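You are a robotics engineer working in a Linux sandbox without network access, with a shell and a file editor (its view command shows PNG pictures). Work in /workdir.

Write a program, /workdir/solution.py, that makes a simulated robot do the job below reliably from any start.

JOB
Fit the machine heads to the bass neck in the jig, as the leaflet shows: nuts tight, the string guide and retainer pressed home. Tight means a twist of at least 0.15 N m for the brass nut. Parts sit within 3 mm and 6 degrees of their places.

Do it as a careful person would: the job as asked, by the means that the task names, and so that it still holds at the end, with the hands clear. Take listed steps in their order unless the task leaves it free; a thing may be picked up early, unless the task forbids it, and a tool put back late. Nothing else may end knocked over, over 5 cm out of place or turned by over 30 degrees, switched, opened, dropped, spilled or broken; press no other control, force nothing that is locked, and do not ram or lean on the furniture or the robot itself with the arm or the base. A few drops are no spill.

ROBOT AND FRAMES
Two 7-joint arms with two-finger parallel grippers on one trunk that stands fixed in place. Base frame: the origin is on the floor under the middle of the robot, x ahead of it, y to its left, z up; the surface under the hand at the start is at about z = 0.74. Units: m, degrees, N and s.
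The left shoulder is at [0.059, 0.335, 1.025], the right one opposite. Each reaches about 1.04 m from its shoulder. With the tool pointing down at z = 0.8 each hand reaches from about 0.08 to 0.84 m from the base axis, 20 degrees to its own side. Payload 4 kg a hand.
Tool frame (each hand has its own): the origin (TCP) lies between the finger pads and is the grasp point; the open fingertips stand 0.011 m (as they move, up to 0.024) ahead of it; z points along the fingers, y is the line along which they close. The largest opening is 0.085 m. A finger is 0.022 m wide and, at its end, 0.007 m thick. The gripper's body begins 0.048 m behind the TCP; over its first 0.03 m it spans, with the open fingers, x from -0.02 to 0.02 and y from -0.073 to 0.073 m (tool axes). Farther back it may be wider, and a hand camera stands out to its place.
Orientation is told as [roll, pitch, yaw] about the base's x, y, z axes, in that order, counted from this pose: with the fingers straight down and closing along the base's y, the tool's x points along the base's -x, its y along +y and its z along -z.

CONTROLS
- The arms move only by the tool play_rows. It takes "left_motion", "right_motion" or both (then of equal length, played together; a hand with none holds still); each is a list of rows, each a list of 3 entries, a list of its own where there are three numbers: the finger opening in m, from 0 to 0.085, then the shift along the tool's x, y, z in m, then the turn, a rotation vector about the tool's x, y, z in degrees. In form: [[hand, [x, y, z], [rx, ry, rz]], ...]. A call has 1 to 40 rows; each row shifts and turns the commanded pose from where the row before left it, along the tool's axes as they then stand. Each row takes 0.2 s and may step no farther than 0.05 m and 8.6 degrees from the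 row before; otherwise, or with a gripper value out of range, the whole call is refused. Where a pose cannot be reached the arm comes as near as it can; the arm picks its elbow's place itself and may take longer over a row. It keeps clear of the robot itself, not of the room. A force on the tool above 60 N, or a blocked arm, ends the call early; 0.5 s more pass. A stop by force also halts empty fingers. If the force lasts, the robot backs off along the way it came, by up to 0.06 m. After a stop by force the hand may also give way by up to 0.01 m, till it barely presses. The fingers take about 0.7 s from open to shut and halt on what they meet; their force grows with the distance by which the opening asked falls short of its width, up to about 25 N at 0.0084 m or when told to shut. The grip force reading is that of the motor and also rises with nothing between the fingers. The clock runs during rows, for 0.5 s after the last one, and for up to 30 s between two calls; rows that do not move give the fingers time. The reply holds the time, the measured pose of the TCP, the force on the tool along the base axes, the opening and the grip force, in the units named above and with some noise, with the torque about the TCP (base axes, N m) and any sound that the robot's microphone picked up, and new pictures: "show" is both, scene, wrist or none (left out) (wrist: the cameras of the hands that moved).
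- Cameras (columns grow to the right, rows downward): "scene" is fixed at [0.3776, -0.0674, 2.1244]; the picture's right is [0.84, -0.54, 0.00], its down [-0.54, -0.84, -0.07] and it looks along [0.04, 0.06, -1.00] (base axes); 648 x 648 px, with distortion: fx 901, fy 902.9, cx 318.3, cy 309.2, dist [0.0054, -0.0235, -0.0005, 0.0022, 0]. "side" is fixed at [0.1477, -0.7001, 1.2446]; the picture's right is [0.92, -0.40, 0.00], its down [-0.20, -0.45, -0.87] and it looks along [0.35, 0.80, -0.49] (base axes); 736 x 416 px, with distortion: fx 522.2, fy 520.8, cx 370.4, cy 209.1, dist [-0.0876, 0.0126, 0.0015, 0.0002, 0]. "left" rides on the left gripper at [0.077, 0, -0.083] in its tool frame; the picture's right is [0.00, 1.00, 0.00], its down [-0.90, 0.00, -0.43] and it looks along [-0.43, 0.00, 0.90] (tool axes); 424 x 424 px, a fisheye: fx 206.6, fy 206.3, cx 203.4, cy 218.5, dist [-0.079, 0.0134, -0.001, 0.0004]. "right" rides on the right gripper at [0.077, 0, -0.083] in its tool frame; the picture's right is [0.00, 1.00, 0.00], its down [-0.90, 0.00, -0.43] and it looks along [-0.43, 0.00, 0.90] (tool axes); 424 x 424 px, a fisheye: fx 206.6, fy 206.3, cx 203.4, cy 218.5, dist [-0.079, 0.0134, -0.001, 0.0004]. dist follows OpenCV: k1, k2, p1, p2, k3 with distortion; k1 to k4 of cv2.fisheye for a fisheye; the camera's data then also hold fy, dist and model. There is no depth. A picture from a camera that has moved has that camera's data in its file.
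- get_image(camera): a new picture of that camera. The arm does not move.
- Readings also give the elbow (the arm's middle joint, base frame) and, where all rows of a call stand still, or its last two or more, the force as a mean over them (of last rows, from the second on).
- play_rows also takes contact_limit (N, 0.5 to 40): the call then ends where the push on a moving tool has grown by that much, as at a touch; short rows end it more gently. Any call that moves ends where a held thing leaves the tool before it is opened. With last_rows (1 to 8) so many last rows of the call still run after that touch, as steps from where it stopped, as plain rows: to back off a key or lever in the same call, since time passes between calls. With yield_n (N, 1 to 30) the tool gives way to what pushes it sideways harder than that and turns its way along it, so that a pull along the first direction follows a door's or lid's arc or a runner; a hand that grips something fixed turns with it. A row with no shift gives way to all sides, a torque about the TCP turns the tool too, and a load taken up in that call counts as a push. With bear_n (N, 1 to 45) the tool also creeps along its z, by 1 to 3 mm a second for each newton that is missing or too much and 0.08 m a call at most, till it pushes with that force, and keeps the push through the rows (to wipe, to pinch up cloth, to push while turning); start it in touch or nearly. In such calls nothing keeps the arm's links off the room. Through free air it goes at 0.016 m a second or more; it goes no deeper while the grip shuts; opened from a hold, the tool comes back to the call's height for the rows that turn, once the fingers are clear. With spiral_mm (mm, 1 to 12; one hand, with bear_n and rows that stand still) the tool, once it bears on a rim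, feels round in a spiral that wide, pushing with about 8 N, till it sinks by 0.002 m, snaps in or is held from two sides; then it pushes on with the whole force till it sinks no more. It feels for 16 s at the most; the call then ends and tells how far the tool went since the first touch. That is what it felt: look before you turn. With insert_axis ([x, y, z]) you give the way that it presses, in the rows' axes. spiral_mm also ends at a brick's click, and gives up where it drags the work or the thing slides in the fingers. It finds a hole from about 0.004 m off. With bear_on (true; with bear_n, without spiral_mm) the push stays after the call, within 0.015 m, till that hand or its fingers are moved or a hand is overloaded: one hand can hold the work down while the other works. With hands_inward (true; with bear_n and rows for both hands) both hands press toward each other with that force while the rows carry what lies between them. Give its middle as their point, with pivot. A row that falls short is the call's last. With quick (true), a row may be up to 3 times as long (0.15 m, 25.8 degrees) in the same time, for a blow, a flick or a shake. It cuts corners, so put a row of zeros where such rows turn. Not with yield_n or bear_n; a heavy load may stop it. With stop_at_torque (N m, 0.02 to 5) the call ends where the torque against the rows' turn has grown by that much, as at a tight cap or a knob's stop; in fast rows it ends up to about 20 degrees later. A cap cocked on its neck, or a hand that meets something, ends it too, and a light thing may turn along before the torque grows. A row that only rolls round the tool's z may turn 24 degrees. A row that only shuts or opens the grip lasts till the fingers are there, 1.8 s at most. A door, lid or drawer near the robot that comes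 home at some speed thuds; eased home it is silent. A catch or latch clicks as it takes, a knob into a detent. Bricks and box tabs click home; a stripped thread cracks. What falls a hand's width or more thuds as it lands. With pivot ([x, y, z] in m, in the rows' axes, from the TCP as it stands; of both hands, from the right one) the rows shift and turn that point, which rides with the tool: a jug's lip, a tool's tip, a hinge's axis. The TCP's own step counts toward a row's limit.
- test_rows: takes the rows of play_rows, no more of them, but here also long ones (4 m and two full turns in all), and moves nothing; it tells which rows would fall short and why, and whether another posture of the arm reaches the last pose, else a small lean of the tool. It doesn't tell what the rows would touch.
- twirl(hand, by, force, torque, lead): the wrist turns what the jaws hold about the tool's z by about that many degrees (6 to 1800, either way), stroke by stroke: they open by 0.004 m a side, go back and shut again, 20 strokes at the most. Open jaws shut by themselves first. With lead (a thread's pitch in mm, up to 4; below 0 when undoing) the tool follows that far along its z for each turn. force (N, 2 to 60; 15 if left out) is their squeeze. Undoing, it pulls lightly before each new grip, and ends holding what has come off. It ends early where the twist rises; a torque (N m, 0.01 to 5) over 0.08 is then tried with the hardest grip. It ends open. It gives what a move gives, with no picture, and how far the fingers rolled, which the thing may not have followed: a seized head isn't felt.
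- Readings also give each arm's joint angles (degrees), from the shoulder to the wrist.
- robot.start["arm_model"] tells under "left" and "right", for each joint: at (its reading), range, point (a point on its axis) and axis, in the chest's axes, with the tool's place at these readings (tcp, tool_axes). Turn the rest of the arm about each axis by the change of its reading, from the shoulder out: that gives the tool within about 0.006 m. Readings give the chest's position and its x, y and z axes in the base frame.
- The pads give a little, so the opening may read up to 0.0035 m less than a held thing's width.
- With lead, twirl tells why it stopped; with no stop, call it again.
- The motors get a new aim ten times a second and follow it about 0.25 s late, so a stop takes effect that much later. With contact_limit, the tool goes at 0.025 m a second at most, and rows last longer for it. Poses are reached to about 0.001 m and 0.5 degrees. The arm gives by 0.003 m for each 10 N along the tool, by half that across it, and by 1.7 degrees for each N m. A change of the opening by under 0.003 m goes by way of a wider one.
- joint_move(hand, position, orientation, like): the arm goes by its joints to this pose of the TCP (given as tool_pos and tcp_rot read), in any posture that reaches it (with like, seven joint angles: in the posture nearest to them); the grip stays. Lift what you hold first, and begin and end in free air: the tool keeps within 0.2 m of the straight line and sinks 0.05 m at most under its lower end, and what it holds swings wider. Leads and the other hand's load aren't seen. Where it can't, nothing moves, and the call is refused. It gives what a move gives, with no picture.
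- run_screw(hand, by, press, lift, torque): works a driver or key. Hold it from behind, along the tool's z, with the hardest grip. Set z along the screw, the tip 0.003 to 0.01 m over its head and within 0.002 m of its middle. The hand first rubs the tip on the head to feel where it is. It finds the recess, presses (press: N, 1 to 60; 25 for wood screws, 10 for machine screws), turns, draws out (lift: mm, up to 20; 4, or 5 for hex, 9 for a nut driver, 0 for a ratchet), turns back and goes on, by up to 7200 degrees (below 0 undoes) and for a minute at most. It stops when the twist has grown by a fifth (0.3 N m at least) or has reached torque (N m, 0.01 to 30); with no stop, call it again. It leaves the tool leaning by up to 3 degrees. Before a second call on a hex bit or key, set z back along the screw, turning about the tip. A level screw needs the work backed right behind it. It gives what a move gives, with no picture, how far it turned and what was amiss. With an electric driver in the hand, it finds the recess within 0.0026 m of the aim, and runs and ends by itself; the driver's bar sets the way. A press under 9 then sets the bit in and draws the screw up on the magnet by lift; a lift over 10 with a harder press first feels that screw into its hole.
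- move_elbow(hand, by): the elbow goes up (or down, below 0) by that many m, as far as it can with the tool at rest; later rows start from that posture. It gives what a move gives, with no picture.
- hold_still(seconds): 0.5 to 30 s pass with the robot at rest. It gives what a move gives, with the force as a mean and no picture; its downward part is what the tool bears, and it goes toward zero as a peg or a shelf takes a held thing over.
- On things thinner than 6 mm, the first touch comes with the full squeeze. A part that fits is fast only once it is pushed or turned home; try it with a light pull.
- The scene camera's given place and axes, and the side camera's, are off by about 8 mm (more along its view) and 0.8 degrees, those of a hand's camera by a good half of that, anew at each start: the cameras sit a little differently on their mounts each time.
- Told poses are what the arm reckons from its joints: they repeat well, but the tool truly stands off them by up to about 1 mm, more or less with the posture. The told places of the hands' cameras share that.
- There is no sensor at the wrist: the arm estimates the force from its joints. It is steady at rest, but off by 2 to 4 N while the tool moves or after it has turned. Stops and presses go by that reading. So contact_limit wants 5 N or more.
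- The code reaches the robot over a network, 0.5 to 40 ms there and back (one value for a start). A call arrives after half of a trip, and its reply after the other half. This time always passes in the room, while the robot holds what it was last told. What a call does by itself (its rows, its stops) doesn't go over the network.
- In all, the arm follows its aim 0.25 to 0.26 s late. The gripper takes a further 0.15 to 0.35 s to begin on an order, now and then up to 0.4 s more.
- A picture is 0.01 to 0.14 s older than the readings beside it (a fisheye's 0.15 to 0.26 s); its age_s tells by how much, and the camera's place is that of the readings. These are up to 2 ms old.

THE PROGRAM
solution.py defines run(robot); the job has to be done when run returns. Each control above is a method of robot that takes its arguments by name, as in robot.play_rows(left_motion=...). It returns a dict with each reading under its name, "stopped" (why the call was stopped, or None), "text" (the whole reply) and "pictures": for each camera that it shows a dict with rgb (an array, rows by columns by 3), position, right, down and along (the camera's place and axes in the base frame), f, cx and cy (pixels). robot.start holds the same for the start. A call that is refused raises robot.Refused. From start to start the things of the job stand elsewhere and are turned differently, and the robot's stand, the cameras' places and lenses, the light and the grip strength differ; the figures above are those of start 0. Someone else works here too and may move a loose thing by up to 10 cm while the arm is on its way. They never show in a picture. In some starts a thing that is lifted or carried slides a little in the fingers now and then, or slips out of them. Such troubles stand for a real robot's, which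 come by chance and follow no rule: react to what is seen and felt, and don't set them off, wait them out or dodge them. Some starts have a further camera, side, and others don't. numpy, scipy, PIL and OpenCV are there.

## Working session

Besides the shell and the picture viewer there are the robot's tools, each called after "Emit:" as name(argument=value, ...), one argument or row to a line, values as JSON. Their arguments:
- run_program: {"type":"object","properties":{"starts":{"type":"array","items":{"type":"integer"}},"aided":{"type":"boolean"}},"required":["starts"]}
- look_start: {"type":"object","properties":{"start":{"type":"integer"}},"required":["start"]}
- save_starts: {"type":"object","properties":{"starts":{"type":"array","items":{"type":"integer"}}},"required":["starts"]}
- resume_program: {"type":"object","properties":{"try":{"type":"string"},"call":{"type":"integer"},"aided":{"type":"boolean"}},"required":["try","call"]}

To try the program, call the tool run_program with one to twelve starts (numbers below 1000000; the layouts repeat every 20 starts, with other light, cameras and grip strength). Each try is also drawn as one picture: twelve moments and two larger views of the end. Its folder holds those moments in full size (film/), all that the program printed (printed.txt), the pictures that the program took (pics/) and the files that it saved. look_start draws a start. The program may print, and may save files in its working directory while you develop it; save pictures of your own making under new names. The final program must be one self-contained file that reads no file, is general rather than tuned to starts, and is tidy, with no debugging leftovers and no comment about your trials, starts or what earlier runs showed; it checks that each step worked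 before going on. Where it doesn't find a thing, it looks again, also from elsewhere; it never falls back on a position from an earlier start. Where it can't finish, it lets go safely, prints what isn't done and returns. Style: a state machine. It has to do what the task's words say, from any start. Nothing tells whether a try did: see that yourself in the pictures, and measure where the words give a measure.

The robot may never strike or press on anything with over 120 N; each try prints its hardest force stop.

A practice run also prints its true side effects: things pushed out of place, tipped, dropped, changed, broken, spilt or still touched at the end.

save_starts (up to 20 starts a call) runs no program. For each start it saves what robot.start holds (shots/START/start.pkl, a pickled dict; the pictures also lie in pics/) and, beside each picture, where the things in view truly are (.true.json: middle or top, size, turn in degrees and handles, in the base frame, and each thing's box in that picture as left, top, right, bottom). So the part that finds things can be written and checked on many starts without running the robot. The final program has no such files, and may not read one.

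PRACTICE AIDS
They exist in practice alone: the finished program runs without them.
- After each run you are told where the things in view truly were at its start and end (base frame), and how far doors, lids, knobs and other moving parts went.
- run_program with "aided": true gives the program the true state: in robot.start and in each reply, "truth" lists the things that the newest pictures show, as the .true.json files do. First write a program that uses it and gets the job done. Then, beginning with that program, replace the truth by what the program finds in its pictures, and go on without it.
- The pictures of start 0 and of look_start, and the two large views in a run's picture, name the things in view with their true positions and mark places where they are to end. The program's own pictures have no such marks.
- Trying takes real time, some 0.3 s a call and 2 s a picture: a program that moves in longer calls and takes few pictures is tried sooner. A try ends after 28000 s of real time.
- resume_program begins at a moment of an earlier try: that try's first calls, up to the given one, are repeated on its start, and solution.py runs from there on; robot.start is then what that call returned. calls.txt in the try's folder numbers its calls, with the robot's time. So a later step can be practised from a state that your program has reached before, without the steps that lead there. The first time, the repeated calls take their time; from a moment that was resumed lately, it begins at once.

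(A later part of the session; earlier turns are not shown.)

```bash
cd /workdir && cat src/50_arm.py src/60_plan.py
```

```text
# ---------------------------------------------------------------- the arms

TOOL_AXES = np.diag([-1.0, 1.0, -1.0])
ROWS_PER_CALL = 40
ROW_TURN = 8.2
EASY_POSTURE = [0, 25, -35, 80, 15, 78, 120]
SQUEEZE = 9.0


class Rig:
    """The robot with its newest readings."""

    def __init__(self, robot):
        self.robot = robot
        self.readings = dict(robot.start)

    def call(self, control, **arguments):
        reply = getattr(self.robot, control)(**arguments)
        self.readings.update(reply)
        return reply


class Arm:
    """One arm with its gripper and camera. `aim` follows the pose that the robot was last told."""

    def __init__(self, rig, name):
        self.rig = rig
        self.name = name
        self.side = 1 if name == "left" else -1
        self.parking = pose(500, 540 * self.side, 330, 60 * self.side)
        self.calibrated = False
        self.aim = self.hand
        self.asked_opening = min(WIDE_OPEN, self.opening)
        start = rig.robot.start
        self.mount = inverse(self.hand) @ told_camera_pose(start["pictures"][name])
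        model = start["arm_model"][name]
        chest = frame(np.transpose(start["chest axes"]), np.multiply(start["chest position"], 1000) - BENCH_ORIGIN)
        joints = apply(chest, np.multiply([*model["point"], model["tcp"]], 1000))[[1, 3, 5, 7]]
        self.shoulder = joints[0]
        self.upper_arm, self.forearm, self.wrist_length = np.linalg.norm(np.diff(joints, axis=0), axis=1)

    def reading(self, name):
        return np.asarray(self.rig.readings[f"{self.name}_{name}"], float)

    @property
    def hand(self):
        roll, pitch, yaw = self.reading("tcp_rot")
        return pose(*(self.reading("tool_pos") * 1000 - BENCH_ORIGIN), yaw, pitch, roll)

    @property
    def opening(self):
        return float(self.reading("grip_width")) * 1000

    @property
    def twist(self):
        """The torque about the vertical. It has an offset that depends on the arm's posture."""
        return self.reading("moment")[2]

    # What the arm can reach

    def posture(self, hand):
        """For a hand pose, with the elbow up and a little out: the reach left over, the bend of the
        wrist, and how far the last joint is wound from its stop."""
        line = apply(hand, (0, 0, self.wrist_length)) - self.shoulder
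        span, way = np.linalg.norm(line), unit(line)
        spare = self.upper_arm + self.forearm - span
        along = min((span ** 2 + self.upper_arm ** 2 - self.forearm ** 2) / (2 * span), self.upper_arm)
        outward = self.side * unit(np.cross((0, 0, 1), way))
        bulge = unit(self.side * np.cross(way, outward) + 0.45 * outward)
        forearm = hand[:3, :3].T @ unit(line - along * way - np.sqrt(self.upper_arm ** 2 - along ** 2) * bulge)
        winding = self.side * -np.degrees(np.arctan2(forearm[1], forearm[0]))
        return spare, np.degrees(np.arccos(-forearm[2])), (winding + 15) % 360 - 15

    def strain(self, hand):
        """How awkward a hand pose is: 0 when easy, infinite when out of reach."""
        spare, bend, winding = self.posture(hand)
        least_winding = np.interp(spare, (20, 100), (15, -10))
        if spare < 6 or spare > 470 or bend > 108 or not least_winding < winding < 335:
            return np.inf
        return max(0, 35 - spare) / 10 + max(0, 30 - winding, winding - 300) / 15

    # Motion

    def path(self, start, end, stride):
        """Hand poses from start to end, the last joint going the way round that it can."""
        yaw = wrap(yaw_of(end) - yaw_of(start))
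        wound = self.side * (self.posture(end)[2] - self._winding(start))
        if abs(yaw) > 10 or apart(start, end) > 40:
            yaw += 360 * round((wound - yaw) / 360)
        leans = [turn_vector(pose(yaw=-yaw_of(p))[:3, :3] @ p[:3, :3]) for p in (start, end)]
        shift = end[:3, 3] - start[:3, 3]
        angle = np.hypot(yaw, np.linalg.norm(leans[1] - leans[0]))
        count = int(max(np.linalg.norm(shift) / stride, angle / ROW_TURN)) + 1
        pace = np.ones(count) if count < 3 else np.r_[0.35, 0.65, np.ones(count - 2), 0.65, 0.35]
        return [frame(pose(yaw=yaw_of(start) + share * yaw)[:3, :3] @ turn(leans[0] + share * (leans[1] - leans[0])),
                      start[:3, 3] + share * shift) for share in np.cumsum(pace) / pace.sum()]

    def _winding(self, hand):
        """The winding at a pose; near the present one it is read from the joint."""
        reckoned = self.posture(hand)[2]
        if apart(hand, self.hand) > 20 or abs(wrap(yaw_of(hand) - yaw_of(self.hand))) > 20:
            return reckoned
        return 180 - self.reading("joint angles")[6]

    def _rows(self, goals, stride):
        rows, here = [], self.aim
        for goal in goals:
            for there in self.path(here, goal, stride):
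                step = inverse(here) @ there
                rows.append([self.asked_opening / 1000, (TOOL_AXES @ step[:3, 3] / 1000).tolist(),
                             (TOOL_AXES @ turn_vector(step[:3, :3])).tolist()])
                here = there
        return rows

    def _still_rows(self, count):
        return [[self.asked_opening / 1000, [0.0] * 3, [0.0] * 3] for _ in range(count)]

    def _play(self, rows, **options):
        """Play rows; gives the reason if they were stopped."""
        for first in range(0, len(rows), ROWS_PER_CALL):
            motion = {f"{self.name}_motion": rows[first:first + ROWS_PER_CALL]}
            stopped = self.rig.call("play_rows", **motion, **options)["stopped"]
            if stopped:
                return stopped
        return None

    def move(self, *goals, stride=35.0, opening=None):
        """Go through the goals in free air."""
        if opening is not None:
            self.asked_opening = float(opening)
        stopped = self._play(self._rows(goals, stride) + self._still_rows(1))
        miss = change_between(goals[-1], self.hand)
        if stopped or np.linalg.norm(miss[:3]) > 5 or np.linalg.norm(miss[3:]) > 2:
            self.aim = self.hand
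            raise Setback(f"the {self.name} hand fell short of its goal ({stopped or 'out of reach'})")
        self.aim = nudged(goals[-1], 0.3 * miss)

    def rise(self, height, stride=20.0):
        """Come straight up out of a contact, after which the told pose is only roughly known."""
        stopped = self._play(self._rows([raised(self.aim, height)], stride) + self._still_rows(1))
        self.aim = self.hand
        if stopped:
            raise Setback(f"the {self.name} hand could not rise ({stopped})")

    def park(self):
        """Go high and out to the side, and undo there any twist that the shoulder has got into."""
        if apart(self.hand, self.parking) > 50:
            self.move(at_height(self.aim, max(self.aim[2, 3], 130)), at_height(self.aim, 200), self.parking, stride=48)
        swing, lift = self.reading("joint angles")[:2]
        if lift < 0 or abs(swing) > 100:
            self.rig.call("joint_move", hand=self.name, position=((self.parking[:3, 3] + BENCH_ORIGIN) / 1000).tolist(),
                          orientation=[0.0, 0.0, float(yaw_of(self.parking))], like=EASY_POSTURE)
            self.aim = self.hand

    def home_in(self, goal, tolerance=0.3):
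        """Go to the goal and work off what the friction in the joints leaves."""
        self.move(goal, stride=12)
        for _ in range(6):
            if apart(goal, self.hand) < tolerance:
                break
            self.aim = nudged(self.aim, 0.3 * change_between(self.aim, self.hand))
            self.move(goal)

    def feel_to(self, goal, limit=6.0, stride=1.5):
        """Go to the goal unless something is touched on the way; gives whether it was."""
        start = self.aim
        if not self._play(self._rows([goal], stride), contact_limit=limit):
            self.aim = goal
            return False
        way = change_between(start, goal)
        self.aim = nudged(start, way * (change_between(start, self.hand)[:3] @ way[:3]) / (way[:3] @ way[:3] + 1e-9))
        return True

    def ease_off(self, height):
        """Come up a little out of a touch."""
        self._play(self._rows([raised(self.aim, height)], 2))
        self.aim = raised(self.aim, height)

    def press(self, force, rows=6, **options):
        """Push along the fingers with a force."""
        self._play(self._still_rows(rows), bear_n=force, **options)
        self.aim = self.hand

    def grip(self, opening):
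        self.asked_opening = float(np.clip(opening, 0, WIDE_OPEN))
        self._play(self._still_rows(2))

    def holds(self, width):
        """Whether the fingers are squeezing something of about that width."""
        return self.asked_opening + 2.5 < self.opening < width + 4.2

    def roll(self, angle, step=24.0, sink=0.0):
        """Turn clockwise about the fingers, advancing along them by `sink`; gives the reason if stopped."""
        count = int(np.ceil(abs(angle) / step))
        stopped = self._play([[self.asked_opening / 1000, [0.0, 0.0, sink / count / 1000], [0.0, 0.0, angle / count]]] * count)
        self.aim = self.hand if stopped else self.aim @ pose(z=-sink, yaw=-angle)
        return stopped

    def look(self):
        picture = self.rig.call("get_image", camera=self.name)["pictures"][self.name]
        return View(picture, self.hand, self.mount, self.opening)


# ---------------------------------------------------------------- how the parts are handled

@dataclass
class Grip:
    """A way to hold a part: a point of it, the hand's yaws about it, the width there, how far the
    fingertips may reach past the point (best first) and the gap on each side of the open fingers.
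    The point may lie `sides` off the middle of the pads."""
    point: tuple
    yaws: range
    width: float
    bites: tuple
    gap: float
    cost: float = 0.0
    sides: tuple = (0, -4, 4, -8, 8)
    pitches: tuple = tuple(range(-180, 180, 15))


@dataclass
class Handling:
    """A part first meets its seat `entry` mm over it, may be let go `slack` mm over it, and fits it at
    `seat_yaws`. It goes there straight from a tilt of up to `direct_tilt`, and when set down it comes to
    rest upright from a tilt of up to `righting_tilt`."""
    grips: list
    entry: float
    slack: float
    seat_yaws: range
    direct_tilt: float
    righting_tilt: float


# The fingertips are rounded and would ride over a washer that lies flat; their corners do not.
CORNER_PINCH = Grip((0, 0, 1), range(0, 360, 15), 24, (0.7,), 5.5, cost=2, sides=(-10.5, 10.5),
                    pitches=(25, -25, 35, -35, 50, -50))
HANDLING = {
    HEAD: Handling([Grip((0, 0, 11), range(0, 360, 180), 28, (4.5, 3), 8),
                    Grip((0, 0, 30), range(0, 360, 15), 13.6, (8, 4), 8, cost=2)], 5, 3.5, range(1), 12, 16),
    NECK: Handling([Grip((x, 0, 15), range(0, 360, 180), 47.5, (11, 8), 12, abs(x - 188) / 10, pitches=(0,))
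                    for x in (188, 170, 206)], 43.5, 3.5, range(1), 30, 5),
    WASHER: Handling([Grip((0, 0, 1), range(0, 360, 15), 24.8, (5, 3.5), 5.5), CORNER_PINCH],
                     28.5, 7.5, range(0, 360, 30), 12, 60),
    NUT: Handling([Grip((0, 0, 4), range(30, 360, 60), 21, (4.5, 2.6, 1, -1.5), 6.5),
                   Grip((0, 0, 4), range(0, 360, 60), 24, (4.5, 2.6, 1, -1.5), 6.5, cost=2)],
                  27, 9.5, range(0, 360, 30), 12, 45),
    GUIDE: Handling([Grip((0, 0, 7), range(90, 360, 180), 5.3, (3.5,), 8),
                     Grip((0, 0, 6), range(0, 360, 180), 44, (3, 1, 0), 7, cost=2)],
                    6, 3.8, range(0, 360, 180), 12, 17),
    RETAINER: Handling([Grip((0, 0, 16), range(0, 360, 15), 16.8, (3.8, 2, 0), 6.5)],
                       8, 6.9, range(0, 360, 30), 100, 100),
}


@dataclass
class Pick:
    """`grasp` is the hand's pose in the part's frame."""
    cost: float
    arm: Arm
    grasp: np.ndarray
    width: float
    opening: float


@dataclass
class Move:
    cost: float
    pick: Pick
    target: np.ndarray


# ---------------------------------------------------------------- planning

CLEAR_HEIGHT = 82.0
MOST_LEAN = 62.0
MOST_COST = 22.0


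class Planner:
    """Chooses hand poses that the arms can reach and that keep clear of what is on the bench."""

    def __init__(self, bench):
        self.bench = bench
        self.tried_picks = []

    def tried_before(self, part):
        """Whether a hand has already come for the part where it lies now."""
        return any(part.distance(apply(hand, [(0, 0, -20)]))[0] < 8 for hand in self.tried_picks)

    def room(self, hand, opening, things):
        """The least distance of the gripper from the bench top, the wall and some things."""
        gripper = gripper_shape(round(opening))
        points, own = apply(hand, gripper.points), inverse(hand)
        room = min([points[:, 2].min()] + [LEAFLET.shape.high[0] - apply(inverse(leaflet.place), points)[:, 0].max()
                                           for leaflet in self.bench.all(LEAFLET)])
        for thing in things:
            distance = thing.distance(points).min()
            if 0 < distance < 30:
                distance = min(distance, gripper.distance(apply(own @ thing.place, thing.kind.shape.points)).min())
            room = min(room, distance - (3 if thing.kind is LEAFLET else 0))
            if room <= 0:
                break
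        return room

    def crowding(self, pick, part, others):
        """The cost of coming down on a part and closing the fingers; infinite if something is in the way."""
        hand, room = part.place @ pick.grasp, np.inf
        for height, opening in [(2, pick.opening), (2, pick.width), (14, pick.opening), (30, pick.opening)]:
            room = min(room, self.room(raised(hand, height), opening, others + [part] * (opening > pick.width)))
            if room < 1.8:
                return np.inf
        points = apply(hand, gripper_shape(round(pick.opening)).points)
        clutter = self.bench.read(self.bench.clutter, points)
        return 1.5 * max(0, 3.3 - room) + np.max(clutter * (clutter > points[:, 2] + 2)) / 8

    @staticmethod
    def awkwardness(arm, hand):
        strain = max(arm.strain(hand), arm.strain(at_height(hand, max(hand[2, 3], CLEAR_HEIGHT + 35))))
        return strain + tilt_of(hand) / 15 + max(0, -arm.side * hand[1, 3]) / 250

    def picks(self, part, arms):
        """All ways to take hold of a part that an arm can reach, cheapest first; the first arm is preferred."""
        picks = []
        for grip, arm in product(HANDLING[part.kind].grips, arms):
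            for yaw, pitch in product(grip.yaws, grip.pitches):
                centred = pose(*grip.point, yaw, pitch)
                hand = part.place @ centred @ pose(z=tip_depth(grip.width))
                cost = self.awkwardness(arm, hand) if tilt_of(hand) < MOST_LEAN else np.inf
                if cost > MOST_COST:
                    continue
                cost += grip.cost + 0.6 * arms.index(arm) + abs(arm.posture(hand)[2] - arm.posture(arm.aim)[2]) / 400
                cost += sum(1.5 for tried in self.tried_picks
                            if apart(tried, hand) < 20 and np.linalg.norm(change_between(tried, hand)) < 20)
                for bite, side, narrow in product(grip.bites, grip.sides, (False, True)):
                    off_centre = abs(side) - abs(grip.sides[0])
                    extra = 0.4 * (grip.bites[0] - bite) + 0.2 * off_centre + 0.03 * off_centre ** 2 + 0.8 * narrow
                    grasp = centred @ frame(np.eye(3), (side, 0, tip_depth(grip.width) - bite))
                    picks.append(Pick(cost + extra, arm, grasp, grip.width, grip.width + grip.gap * (2 - narrow)))
        return sorted(picks, key=lambda pick: pick.cost)

    def best_move(self, part, arms, targets):
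        """The cheapest way to take a part to one of the poses that `targets` gives, with costs, for a pick."""
        best = Move(MOST_COST, None, None)
        around = self.bench.near(part.middle, 170 + part.kind.shape.radius, part)
        for pick in self.picks(part, arms):
            if pick.cost >= best.cost:
                break
            so_far = pick.cost + self.crowding(pick, part, around)
            if so_far >= best.cost:
                continue
            moves = []
            for cost, target in targets(pick):
                spin = abs(pick.arm.posture(target @ pick.grasp)[2] - pick.arm.posture(part.place @ pick.grasp)[2])
                if part.kind.small or spin < 120:
                    cost += so_far + self.awkwardness(pick.arm, target @ pick.grasp) + spin / 400
                    moves.append(Move(cost, pick, target))
            for move in sorted(moves, key=lambda move: move.cost):
                if move.cost < best.cost:
                    others = self.bench.near(move.target[:3, 3], 170 + part.kind.shape.radius, part)
                    move.cost += self.crowding(pick, Thing(part.kind, move.target), others)
                    best = min(best, move, key=lambda move: move.cost)
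        return best if best.pick else None

    def move_to_seat(self, part, arms, seat):
        """The move's target is the pose over the seat at which the part may be let go."""
        handling = HANDLING[part.kind]
        if tilt_of(part.place) > handling.direct_tilt:
            return None
        targets = [(0, seat @ pose(z=handling.slack, yaw=yaw)) for yaw in handling.seat_yaws]
        return self.best_move(part, arms, lambda pick: targets)

    def move_aside(self, part, arms, reserved):
        """A move that sets a part down on a free spot away from the reserved places: upright if it can be
        done, else as it lies."""
        spot = self.bench.free_spot(part, reserved)
        most_tilt = max(HANDLING[part.kind].righting_tilt, tilt_of(part.place) - 95)

        def on_spot(place):
            points = apply(place, part.kind.shape.points)
            return pose(*spot - apply(place, part.kind.shape.middle)[:2], -points[:, 2].min()) @ place

        def targets(pick):
            for yaw, pitch in product((30, 90, 150), range(-60, 61, 15)):
                place = pose(yaw=yaw * pick.arm.side, pitch=pitch) @ inverse(pick.grasp)
                if tilt_of(place) < most_tilt:
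                    yield 2.5 * (tilt_of(place) / most_tilt) ** 2, on_spot(place)
            for yaw in range(0, 360, 90) if np.linalg.norm(spot - part.middle[:2]) > 50 else ():
                yield 11, on_spot(pose(yaw=yaw) @ part.place)

        return self.best_move(part, arms, targets)

    def shift_neck(self, neck, arms, reserved):
        """A move that slides the neck along its cradle, off the reserved places."""
        others = reserved + [thing for thing in self.bench.things if thing.kind.small]
        places = [(abs(shift) / 20, neck.place @ pose(shift)) for shift in (20, -20, 35, -35, 50, -50, 70, -70)]
        targets = [(cost, place) for cost, place in places if all(Thing(NECK, place).gap_to(other) > 6 for other in others)]
        return self.best_move(neck, arms, lambda pick: targets)

    def pick_cost(self, part, arms, others):
        least = MOST_COST
        for pick in self.picks(part, arms):
            if pick.cost < least:
                least = min(least, pick.cost + self.crowding(pick, part, others))
        return least

    def hindrance(self, part, arms, loose):
        """The loose part, if any, without which this one would be much easier to get at."""
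        around = self.bench.near(part.middle, 170 + part.kind.shape.radius, part)
        costs = {None: self.pick_cost(part, arms, around) - 1}
        for thing in around:
            if thing in loose and thing.gap_to(part) < 50:
                costs[thing] = self.pick_cost(part, arms, [other for other in around if other is not thing])
        return min(costs, key=costs.get)

    def way_out(self, part):
        """The shortest level shift after which a part can be lifted past whatever hangs over it."""
        points = apply(part.place, part.kind.shape.points)
        column = np.concatenate([points + (0, 0, height) for height in range(3, 60, 8)])
        others = self.bench.near(part.middle, 60 + part.kind.shape.radius, part)
        shifts = [apply(pose(yaw=yaw), (length, 0, 0)) for length in (8, 16, 26, 40) for yaw in range(0, 360, 45)]
        for shift, gap in [(np.zeros(3), -1.5)] + [(shift, 2) for shift in shifts]:
            if all(other.distance(column + shift).min() > gap for other in others):
                return shift
        return np.zeros(3)

    @staticmethod
    def work_pose(arms, place, yaw, stroke=0.0):
        """The arm and the upright hand pose at a place, at the yaw give or take sixths of a turn, from which
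        a clockwise stroke comes easiest."""
        options = []
        for arm, sixth in product(arms, range(6)):
            hands = [pose(*place[:3, 3], yaw + 60 * sixth - turned) for turned in np.linspace(0, stroke, 13)]
            winding = np.array([arm.posture(hand)[2] for hand in hands])
            cost = max(arm.strain(raised(hand, 20)) for hand in hands) + np.abs(winding - 165).max() / 100
            options.append((cost + 0.6 * arms.index(arm), arm, hands[0]))
        return min(options, key=lambda option: option[0])[1:]

    def viewpoints(self, arm, point, sides, height, yaw=None, others=()):
        """Hand poses that put the camera at a height over a point and to its sides, near a yaw if possible."""
        wanted = yaw_of(arm.aim) if yaw is None else yaw
        options = []
        for yaw, pitch, lift in product(wanted + np.arange(-180, 180, 20), (0, -20, -40), (0, 40, 90)):
            hands = [pose(*point[:2], height + lift, yaw) @ pose(2.5 * pitch - 25, side, 0, 0, pitch)
                     @ pose(*-CAMERA_IN_HAND) for side in sides]
            cost = max(map(arm.strain, hands)) + abs(yaw - wanted) / 90 - pitch / 15 + lift / 25
            options.append((cost, [at_height(hand, max(hand[2, 3], CLEAR_HEIGHT + 25)) for hand in hands]))
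        obstacles = self.bench.all(LEAFLET) + list(others)
        for cost, hands in sorted(options, key=lambda option: option[0]):
            if cost < np.inf and all(self.room(hand, WIDE_OPEN, obstacles) > 15 for hand in hands):
                return sorted(hands, key=lambda hand: apart(hand, arm.aim))
        return []

    def route(self, arm, goal, load=()):
        """Poses that lead up, over the parts and round the leaflet, and down to the goal. `load` are points
        of a held part in the hand's frame."""
        points = np.concatenate([gripper_shape(round(arm.opening)).points, gripper_shape(WIDE_OPEN).points, *load])[::3]
        straight = [arm.aim] + arm.path(arm.aim, goal, 20)
        height = CLEAR_HEIGHT - min(apply(at_height(hand, 0), points)[:, 2].min() for hand in straight)
        detours = product(range(0, 301, 30), (0, 50, 100, 160), (len(straight) // 2, 0, -1))
        for lift, pull, where in sorted(detours, key=lambda detour: 3 * detour[0] + detour[1]):
            corners = [arm.aim] + [pose(-pull) @ straight[where]] * (pull > 0) + [goal]
            corners = [at_height(hand, max(hand[2, 3], height + lift)) for hand in corners]
            swept = np.concatenate([apply(hand, points) for leg in zip(corners, corners[1:]) for hand in arm.path(*leg, 20)])
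            if all(leaflet.distance(swept).min() > 12 for leaflet in self.bench.all(LEAFLET)):
                return corners + [goal]
        raise Setback("there is no way past the leaflet")
```

```bash
cd /workdir && cat src/70_job.py
```

```text
# ---------------------------------------------------------------- the job

@dataclass(eq=False)
class Seat:
    """Where a part belongs, in the frame of the jig or of the neck."""
    kind: Kind
    base: Kind
    offset: np.ndarray
    part: Thing = None
    fastened: bool = False
    done: bool = False
    tries: int = 0


def seats_in_order():
    return ([Seat(HEAD, JIG, pose(x, y, PLATE_TOP, 90 * np.sign(y))) for x, y in POSTS]
            + [Seat(NECK, JIG, pose(z=PLATE_TOP + GEARBOX_HEIGHT))]
            + [Seat(WASHER, NECK, pose(x, y, HEADSTOCK_TOP)) for x, y in POSTS]
            + [Seat(NUT, NECK, pose(x, y, HEADSTOCK_TOP + 1.5)) for x, y in POSTS]
            + [Seat(GUIDE, NECK, pose(SLOT_X, 0, 19)), Seat(RETAINER, NECK, pose(PIN_HOLE_X, 0, 7))])


class State(Enum):
    CHOOSE = auto()
    ORIENT = auto()
    CALIBRATE = auto()
    SURVEY = auto()
    SEARCH = auto()
    LOCATE = auto()
    PLAN = auto()
    PICK = auto()
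    SET_ASIDE = auto()
    FIT = auto()
    CHECK = auto()
    TIGHTEN = auto()
    PRESS = auto()
    RECOVER = auto()
    FINISH = auto()
    END = auto()


FASTENING = {NUT: State.TIGHTEN, GUIDE: State.PRESS, RETAINER: State.PRESS}
SURE_SCORE = {JIG: 0.15, LEAFLET: 0.12, BOARD: 0.15, NECK: 0.2, HEAD: 0.2, WASHER: 0.3, NUT: 0.22, GUIDE: 0.28,
              RETAINER: 0.22}
SEATED_SCORE = 0.11
MOST_TRIES = 18
NUT_WIDTH = 21.0
NUT_OPENING = 33.0
TIGHT_TWIST = 0.15
STROKE = 240.0
PRESS_FORCE = 32.0
PROBES = [(0, 0)] + [apply(pose(yaw=yaw), (reach, 0, 0))[:2]
                     for reach, yaws in ((1.1, (0, 180, 90, 270)), (2.2, range(0, 360, 45))) for yaw in yaws]


class Assembly:
    """The state machine. Each state is the method of its name and gives the next state."""

    def __init__(self, robot):
        self.rig = Rig(robot)
        self.arms = [Arm(self.rig, "right"), Arm(self.rig, "left")]
        self.bench = Bench()
        self.planner = Planner(self.bench)
        self.seats = seats_in_order()
        self.seat = self.seats[0]
        self.surveys = []
        self.part = None
        self.obstacle = None
        self.clearing = False
        self.move = None
        self.grasp = None
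        self.setbacks_in_a_row = 0

    def run(self):
        state = State.CHOOSE
        while state is not State.END:
            try:
                state = getattr(self, state.name.lower())()
                self.setbacks_in_a_row = 0
            except (Setback, self.rig.robot.Refused) as setback:
                print(f"{state.name.lower()}: {setback}")
                self.setbacks_in_a_row += 1
                state = State.RECOVER if self.setbacks_in_a_row < 5 else State.FINISH

    # What is known

    def place_of(self, seat):
        return self.bench.one(seat.base).place @ seat.offset

    def loose_parts(self):
        seated = [seat.part for seat in self.seats]
        return [thing for thing in self.bench.things if thing.kind in HANDLING and thing not in seated]

    def missing(self, kind):
        return sum(seat.kind is kind for seat in self.seats) - len(self.bench.all(kind))

    def is_sure(self, kind, sighting):
        """Whether a sighting is good enough to act on; each fruitless survey lowers the bar."""
        return sighting.score > SURE_SCORE[kind] * 0.87 ** self.surveys[1:].count(kind)

    def reserved(self):
        return [Thing(seat.kind, self.place_of(seat)) for seat in self.seats if seat.base is JIG and not seat.part]

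    def forget(self, thing):
        self.bench.things = [other for other in self.bench.things if other is not thing]

    def in_the_way(self, thing):
        """Whether a loose part lies where the present one is to go, or would be hard to get at afterwards."""
        fitted = Thing(self.seat.kind, self.place_of(self.seat))
        gap = thing.gap_to(fitted)
        if not thing.kind.small:
            return gap < 4
        if gap > 25 or self.seat.base is NECK and thing.middle[2] < fitted.place[2, 3]:
            return False
        others = [other for other in self.bench.near(thing.middle, 170, thing) if other.kind is not NECK]
        before, after = (self.planner.pick_cost(thing, self.arms, around) for around in (others, others + [fitted]))
        return gap < 2 or after > before + (5 if thing.kind is RETAINER else 1)

    # Moving and looking

    @property
    def arm(self):
        return self.arms[0]

    def use(self, arm):
        """Make an arm the working one and get the other out of its way."""
        self.arms.sort(key=lambda other: other is not arm)
        self.arms[1].park()
        return arm

    def travel(self, arm, goal, opening):
        """Take an empty hand to a goal; its fingers move only once they are clear of everything."""
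        first, *rest = self.planner.route(arm, goal)
        if first[2, 3] > arm.aim[2, 3] + 10:
            arm.move(first)
        arm.move(*rest, opening=opening)

    def carry(self, goal):
        load = apply(inverse(self.grasp), self.part.kind.shape.points)
        self.arm.move(*self.planner.route(self.arm, goal, [load]), stride=25 if self.part.kind.small else 15)
        self.confirm_hold()

    def confirm_hold(self):
        if not self.arm.holds(self.move.pick.width):
            raise Setback(f"the {self.part.kind.name} is not in the fingers")

    def let_go(self):
        self.part.place, self.grasp = self.arm.hand @ inverse(self.grasp), None
        self.arm.grip(self.move.pick.opening)
        self.withdraw()

    def withdraw(self):
        self.arm.rise(max(10, CLEAR_HEIGHT + 25 - self.arm.hand[2, 3]))

    def set_down(self, place):
        self.carry(raised(place @ self.grasp, 10))
        self.arm.feel_to(raised(place @ self.grasp, -3))
        self.let_go()

    def look_from(self, arm, hands):
        views = []
        for hand in hands:
            self.travel(arm, hand, WIDE_OPEN)
            views.append(arm.look())
        return views

    def look_at(self, point, sides=(-70, 70), height=190, yaw=None, arms=None):
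        """Pictures of a place, by the working arm unless the place is well on the other's side."""
        for arm in arms or sorted(self.arms, key=lambda arm: arm.side * point[1] < -170):
            hands = self.planner.viewpoints(arm, point, sides, height, yaw)
            if hands:
                return self.without_leaflet(self.look_from(self.use(arm), hands))
        return []

    def without_leaflet(self, views):
        for view, leaflet in product(views, self.bench.all(LEAFLET)):
            view.leave_out(leaflet)
        return views

    def refit(self, thing, views, spread, reach=3.0, about=None):
        """Correct a thing's pose if the pictures show it there; gives whether they do."""
        others = self.bench.near(thing.middle, 60 + thing.kind.marker.radius, thing)
        sighting = refine(thing.kind, thing.place, views, spread, reach, others, about)
        seen = sighting.match > 0.25 and (sighting.contrast > 0.3 or not thing.kind.small)
        if seen:
            thing.place = sighting.place
        return seen

    def add_large(self, kind, views):
        sighting = self.bench.find_large(kind, views)
        if self.is_sure(kind, sighting):
            self.bench.things.append(Thing(kind, sighting.place))

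    # The states

    def choose(self):
        """Decide what comes next."""
        self.seat = next((seat for seat in self.seats if not seat.done), None)
        if self.seat is None or self.seat.tries >= MOST_TRIES:
            return State.FINISH
        self.seat.tries += 1
        kind = self.seat.kind
        if not self.bench.one(JIG):
            return State.ORIENT
        if not all(arm.calibrated for arm in self.arms):
            return State.CALIBRATE
        if self.seat.part:
            self.part = self.seat.part
            return State.CHECK if self.seat.fastened else FASTENING[kind]
        loose = sorted(self.loose_parts(), key=lambda part: apart(part.place, self.place_of(self.seat)))
        self.part = next((part for part in loose if part.kind is kind), None)
        if self.part is None or kind is NECK and NECK not in self.surveys:
            return State.SURVEY if self.surveys.count(kind) < 5 else State.FINISH
        obstacles = [part for part in loose if part is not self.part and (part is self.obstacle or self.in_the_way(part))]
        self.part = self.obstacle if self.obstacle in obstacles else (obstacles + [self.part])[0]
        self.clearing, self.obstacle = bool(obstacles), None
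        return State.LOCATE

    def orient(self):
        """Find the jig, and the leaflet behind it, from high above."""
        attempt = self.seat.tries - 1
        arm = self.use(self.arms[attempt > 0])
        x = 480 + 50 * wrap(attempt // 2, 3)
        views = self.look_from(arm, [pose(x, arm.side * y, 310, arm.side * 10, -8) for y in (300, 100, -90)])
        self.bench.things.clear()
        self.add_large(JIG, views)
        self.add_large(LEAFLET, views)
        return State.CHOOSE

    def calibrate(self):
        """Learn how a camera sits on its hand from pictures taken all round the jig."""
        arm, jig = min(self.arms, key=lambda arm: arm.calibrated), self.bench.one(JIG)
        views = [view for yaw, side, height in ((0, 90, 240), (100, 65, 190), (200, 70, 220))
                 for view in self.look_at(jig.place[:3, 3], (-side, side), height, arm.side * yaw, [arm])]
        place, mount, match = fit_mount(views, jig.place, arm.mount)
        if len(views) < 3 or match < 0.3:
            self.forget(jig)
            raise Setback("the jig does not look right from nearby")
        jig.place, arm.mount, arm.calibrated = place, mount, True
        return State.CHOOSE

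    def survey(self):
        """Go over the whole bench, from other places each time, and bring the list of parts up to date."""
        shift, yaw = 50 * wrap(len(self.surveys), 3), 20 + 45 * (len(self.surveys) % 4)
        self.surveys.append(self.seat.kind)
        views, origin = [], self.bench.one(JIG).place[:3, 3] + (shift / 2, shift, 0)
        for column, y in enumerate((280, 100, -80, -260, -440)[::self.arm.side]):
            for x in (-130, 0, 130)[::(-1) ** column]:
                arm = max(self.arms, key=lambda arm: arm.side * (origin[1] + y))
                hands = self.planner.viewpoints(arm, origin + (x, y, 0), (0,), 230, arm.side * yaw)
                views += self.look_from(self.use(arm), hands)
        for leaflet in self.bench.all(LEAFLET):
            self.refit(leaflet, views, (8, 8, 0, 0, 0, 2), 8)
        self.take_stock(self.without_leaflet(views))
        return State.CHOOSE

    def take_stock(self, views):
        bench = self.bench
        if not bench.one(BOARD):
            self.add_large(BOARD, views)
            for board in bench.all(BOARD):
                board.place = max(board.place, board.place @ pose(yaw=180),
                                  key=lambda place: sum(contrast_of(WASHER, place @ rib, views) for rib in RIBS))
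        for part in self.loose_parts():
            sighting = bench.locate(part.kind, nearest_views(views, part.middle, 3), part.middle, 8, part)
            part.place = sighting.place
            if sighting.score < LEAST_SCORE or part.kind is NECK and sighting.match < GOOD_MATCH:
                self.forget(part)
        if self.missing(NECK):
            self.add_large(NECK, views)
        if bench.one(NECK) and not bench.one(CRADLE):
            bench.things.append(Thing(CRADLE, pose(*bench.one(NECK).place[:2, 3], 0, yaw_of(bench.one(NECK).place))))
        bench.chart(views)
        for kind in HANDLING:
            if kind.small and self.missing(kind) > 0:
                bench.things += [Thing(kind, found.place) for found in bench.find_small(kind, views, self.missing(kind))]
        bench.chart(views)
        for kind in HANDLING:
            if kind.small and not self.missing(kind) and kind not in bench.foreign:
                bench.note_foreign(kind, views)

    def search(self):
        """Look for the part all round the place where it was last."""
        kind, last = self.part.kind, self.part.middle
        self.forget(self.part)
        views = self.look_at(last, (-85, 85), 210)
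        views += self.look_at(last, (-85, 85), 210, yaw_of(self.arm.aim) + 90 * self.arm.side)
        if kind is NECK:
            self.add_large(NECK, views)
            return State.CHOOSE
        found = [Thing(kind, sighting.place) for sighting in self.bench.find_small(kind, views, 1)
                 if self.is_sure(kind, sighting)]
        self.bench.things += found
        return State.CHOOSE if found else State.SURVEY

    def locate(self):
        """Measure how the part lies now: from two sides, and from two more if it is a hard case."""
        part = self.part
        views = self.look_at(part.middle)
        sighting = self.bench.locate(part.kind, views, part.middle, 14, part)
        if part.kind.small and sighting.score > LEAST_SCORE and (
                self.planner.tried_before(part) or tilt_of(sighting.place) > 5 or not self.is_sure(part.kind, sighting)):
            views += self.look_at(part.middle, yaw=yaw_of(self.arm.aim) + 90 * self.arm.side)
            sighting = self.bench.locate(part.kind, views, part.middle, 14, part)
        if not self.is_sure(part.kind, sighting):
            print(f"locate: the {part.kind.name} is not where it was seen")
            return State.SEARCH
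        part.place = sighting.place
        return State.PLAN

    def plan(self):
        """Work out the way to the seat; failing that, or for a part in the way, to a free spot."""
        part, planner, seat = self.part, self.planner, self.place_of(self.seat)
        arms = [arm for arm in self.arms if part.kind.small or arm.side * part.place[1, 0] >= 0]
        self.move = None if self.clearing else planner.move_to_seat(part, arms, seat)
        if self.move is None:
            self.clearing = True
            self.move = (planner.move_aside if part.kind.small else planner.shift_neck)(part, arms, self.reserved())
        if self.move is None:
            self.obstacle = planner.hindrance(part, arms, self.loose_parts())
            raise Setback(f"there is no room to take hold of the {part.kind.name}")
        return State.PICK

    def pick(self):
        """Take hold of the part, after a last look at it between the open fingers."""
        part, pick = self.part, self.move.pick
        arm = self.use(pick.arm)
        self.travel(arm, raised(part.place @ pick.grasp, 62 if part.kind is HEAD else 36), pick.opening)
        view, = self.without_leaflet([arm.look()])
        seen = self.refit(part, [view], (0.7, 0.7, 0, 0, 0, 30 / part.kind.shape.radius))
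        hidden = view.sees(apply(part.place, part.kind.marker.points)).mean() < 0.7
        goal, confirmed = part.place @ pick.grasp, seen or hidden or self.planner.tried_before(part)
        self.planner.tried_picks.append(goal)
        if not confirmed:
            raise Setback(f"the {part.kind.name} is no longer between the fingers")
        touch_down = self.planner.room(goal, pick.width, self.bench.near(part.middle, 30, part)) < 1
        if arm.feel_to(raised(goal, 12), stride=5):
            raise Setback(f"the hand met something over the {part.kind.name}")
        arm.home_in(raised(goal, 12))
        if arm.feel_to(raised(goal, -2.5 * touch_down), stride=2):
            if arm.hand[2, 3] > goal[2, 3] + 3:
                raise Setback(f"the fingers met something beside the {part.kind.name}")
            arm.ease_off(0.7)
        self.grasp = inverse(part.place) @ at_height(goal, arm.hand[2, 3])
        arm.grip(pick.width - SQUEEZE)
        self.confirm_hold()
        lifted = raised(arm.aim, 3)
        freed = pose(*self.planner.way_out(part)) @ lifted
        arm.move(lifted, freed, raised(freed, 15), stride=6)
        self.confirm_hold()
        return State.SET_ASIDE if self.clearing else State.FIT

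    def set_aside(self):
        self.set_down(self.move.target)
        return State.SEARCH

    def fit(self):
        """Bring the part over its seat, see how both stand, and feel it in."""
        arm, part, seat, handling = self.arm, self.part, self.seat, HANDLING[self.part.kind]
        turned = pose(yaw=yaw_of(self.move.target) - yaw_of(self.place_of(seat)))
        self.carry(raised(self.place_of(seat) @ turned @ self.grasp, handling.entry + 9))
        self.sight_over_seat()
        goal, height = self.place_of(seat) @ turned @ self.grasp, handling.entry + 4
        for probe in PROBES:
            aim = pose(*probe) @ goal
            arm.home_in(raised(aim, height))
            arm.feel_to(raised(aim, -2.5), stride=2)
            self.confirm_hold()
            height = arm.hand[2, 3] - goal[2, 3]
            if height < handling.slack:
                self.let_go()
                return State.CHECK
            arm.ease_off(2)
            height += 2
        raise Setback(f"the {part.kind.name} does not go into its seat")

    def sight_over_seat(self):
        """See how the part lies in the hand and where its seat is. The neck takes the other hand's camera."""
        (arm, helper), part, origin = self.arms, self.part, self.part.place
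        place = arm.hand @ inverse(self.grasp)
        if part.kind.small:
            views, spread, reach = [arm.look()], (0.6, 0.4, 2, 1, 5, 1), 5
        else:
            gripper = Thing(Kind("gripper", gripper_shape(WIDE_OPEN), "black"), arm.hand)
            hands = self.planner.viewpoints(helper, apply(place, (-50, 0, 0)), (-55, 55), 240, others=[gripper])
            views, spread, reach = self.look_from(helper, hands), (2, 1, 3, 1.5, 3, 1), 12
            helper.park()
        part.place = place
        grip_point = apply(arm.hand, (0, 0, 5 - tip_depth(arm.opening)))
        self.refit(part, self.without_leaflet(views), spread, reach, pose(*grip_point, yaw_of(arm.hand)))
        self.refit(self.bench.one(self.seat.base), views, (0.5, 0.5, 0, 0, 0, 0.1))
        self.grasp, part.place = inverse(part.place) @ arm.hand, origin

    def check(self):
        """Look whether the part sits in its seat."""
        seat, part, kind = self.seat, self.part, self.seat.kind
        views = self.look_at(apply(self.place_of(seat), kind.marker.middle))
        sighting = self.sight_in_seat(views)
        error = change_between(self.place_of(seat), sighting.place)
        unfastened = kind in FASTENING and not seat.fastened
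        seat.part, seat.fastened = None, False
        if sighting.score < SEATED_SCORE:
            print(f"check: the {kind.name} is not in its seat")
            return State.SEARCH
        part.place = sighting.place
        if np.hypot(*error[:2]) > 2.5 or error[2] > 2.2 + unfastened * HANDLING[kind].slack or tilt_of(part.place) > 6 + 8 * unfastened:
            raise Setback(f"the {kind.name} does not sit right")
        seat.part, seat.done = part, not unfastened
        return State.CHOOSE

    def sight_in_seat(self, views):
        kind, place = self.seat.kind, self.place_of(self.seat)
        heights = np.arange(0, HANDLING[kind].slack + 5, 3.3)
        guesses = [place @ pose(z=height, yaw=yaw) for height in heights for yaw in ((0, 20, 40) if kind is NUT else (0,))]
        return best_fit(kind, views, guesses, [place[2, 3]], self.bench.near(place[:3, 3], 90, self.part))

    def tighten(self):
        """Run the nut down stroke by stroke, then turn with the hardest grip till the twist is enough."""
        axis = raised(self.place_of(self.seat), tip_depth(NUT_OPENING))
        arm, start = self.planner.work_pose(self.arms, axis, yaw_of(self.part.place) + 30, STROKE)
        self.travel(self.use(arm), raised(start, 20), NUT_OPENING)
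        self.refit(self.bench.one(NECK), self.without_leaflet([arm.look()]), (0.5, 0.5, 0, 0, 0, 0.1))
        start[:2, 3] = self.place_of(self.seat)[:2, 3]
        arm.home_in(raised(start, 8))
        if not arm.feel_to(raised(start, -7), stride=1) or arm.hand[2, 3] > start[2, 3] + 2:
            raise Setback("the fingers do not find the headstock beside the nut")
        start = at_height(start, arm.hand[2, 3] + 2.8)
        self.run_down(start)
        self.seat.fastened = any(self.final_turn(start) >= TIGHT_TWIST for _ in range(3))
        self.withdraw()
        if not self.seat.fastened:
            raise Setback("the nut is not tight yet")
        return State.CHECK

    def run_down(self, start):
        """Turn the nut until it stands and the fingers ride over its corners."""
        arm = self.arm
        for stroke in range(16):
            sink = 2.0 if stroke < 3 else 0.7
            arm.home_in(raised(start, sink), tolerance=0.7)
            arm.grip(NUT_WIDTH - SQUEEZE)
            if not arm.holds(NUT_WIDTH + 1):
                break
            widths = []
            for angle in (STROKE - 40, 20, 20):
                arm.roll(angle, sink=sink * angle / STROKE)
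                widths.append(arm.opening)
            arm.grip(NUT_OPENING)
            arm.roll(-STROKE, sink=-sink)
            if np.ptp(widths) > 0.9:
                return
        self.seat.fastened = True
        raise Setback("the nut does not run down its thread")

    def final_turn(self, start):
        """Turn slowly till the nut's corners force the shut fingers apart; gives the twist that this took."""
        arm = self.arm
        arm.home_in(start)
        arm.grip(0)
        arm.roll(70, step=3)
        turned, least, twists = 70, arm.opening, [arm.twist]
        while turned < STROKE - 5 and not (least < NUT_WIDTH + 1 and arm.opening > least + 1.2):
            arm.roll(4, step=2)
            turned, least = turned + 4, min(least, arm.opening)
            twists.append(arm.twist)
        arm.grip(NUT_OPENING)
        twist = np.mean(sorted(twists[-5:])[-2:]) - arm.twist
        arm.roll(-turned)
        return twist

    def press(self):
        """Press the part home with the shut fingertips."""
        kind = self.seat.kind
        top = raised(self.place_of(self.seat), kind.shape.high[2] + tip_depth(0))
        arm, goal = self.planner.work_pose(self.arms, top, yaw_of(top) + 90)
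        self.travel(self.use(arm), raised(goal, HANDLING[kind].slack + 12), 0)
        arm.home_in(raised(goal, HANDLING[kind].slack + 5))
        arm.feel_to(raised(goal, -3))
        arm.press(PRESS_FORCE, rows=10)
        self.withdraw()
        self.seat.fastened = True
        return State.CHECK

    def recover(self):
        """Get the hand empty and clear: a held part goes back where it came from, or else straight down."""
        arm = self.arm
        if self.grasp is None:
            arm.grip(max(arm.asked_opening, arm.opening + 6))
            self.withdraw()
            return State.CHOOSE
        self.arms[1].park()
        arm.grip(arm.asked_opening)
        if not arm.holds(arm.opening):
            self.let_go()
        elif self.setbacks_in_a_row == 1 and apart(arm.hand, self.part.place @ self.grasp) > 5:
            self.set_down(self.part.place)
        else:
            arm.feel_to(at_height(arm.aim, 15), stride=3)
            self.let_go()
        at_seat = not self.clearing and apart(self.part.place, self.place_of(self.seat)) < 25
        return State.CHECK if at_seat else State.SEARCH

    def finish(self):
        """Take the hands clear and say what is left to do."""
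        for arm in self.arms:
            try:
                arm.park()
            except (Setback, self.rig.robot.Refused) as setback:
                print(f"finish: {setback}")
        left = [seat.kind.name for seat in self.seats if not seat.done]
        print(f"Not done: {', '.join(left)}." if left else "All parts are fitted.")
        return State.END


def run(robot):
    Assembly(robot).run()
```

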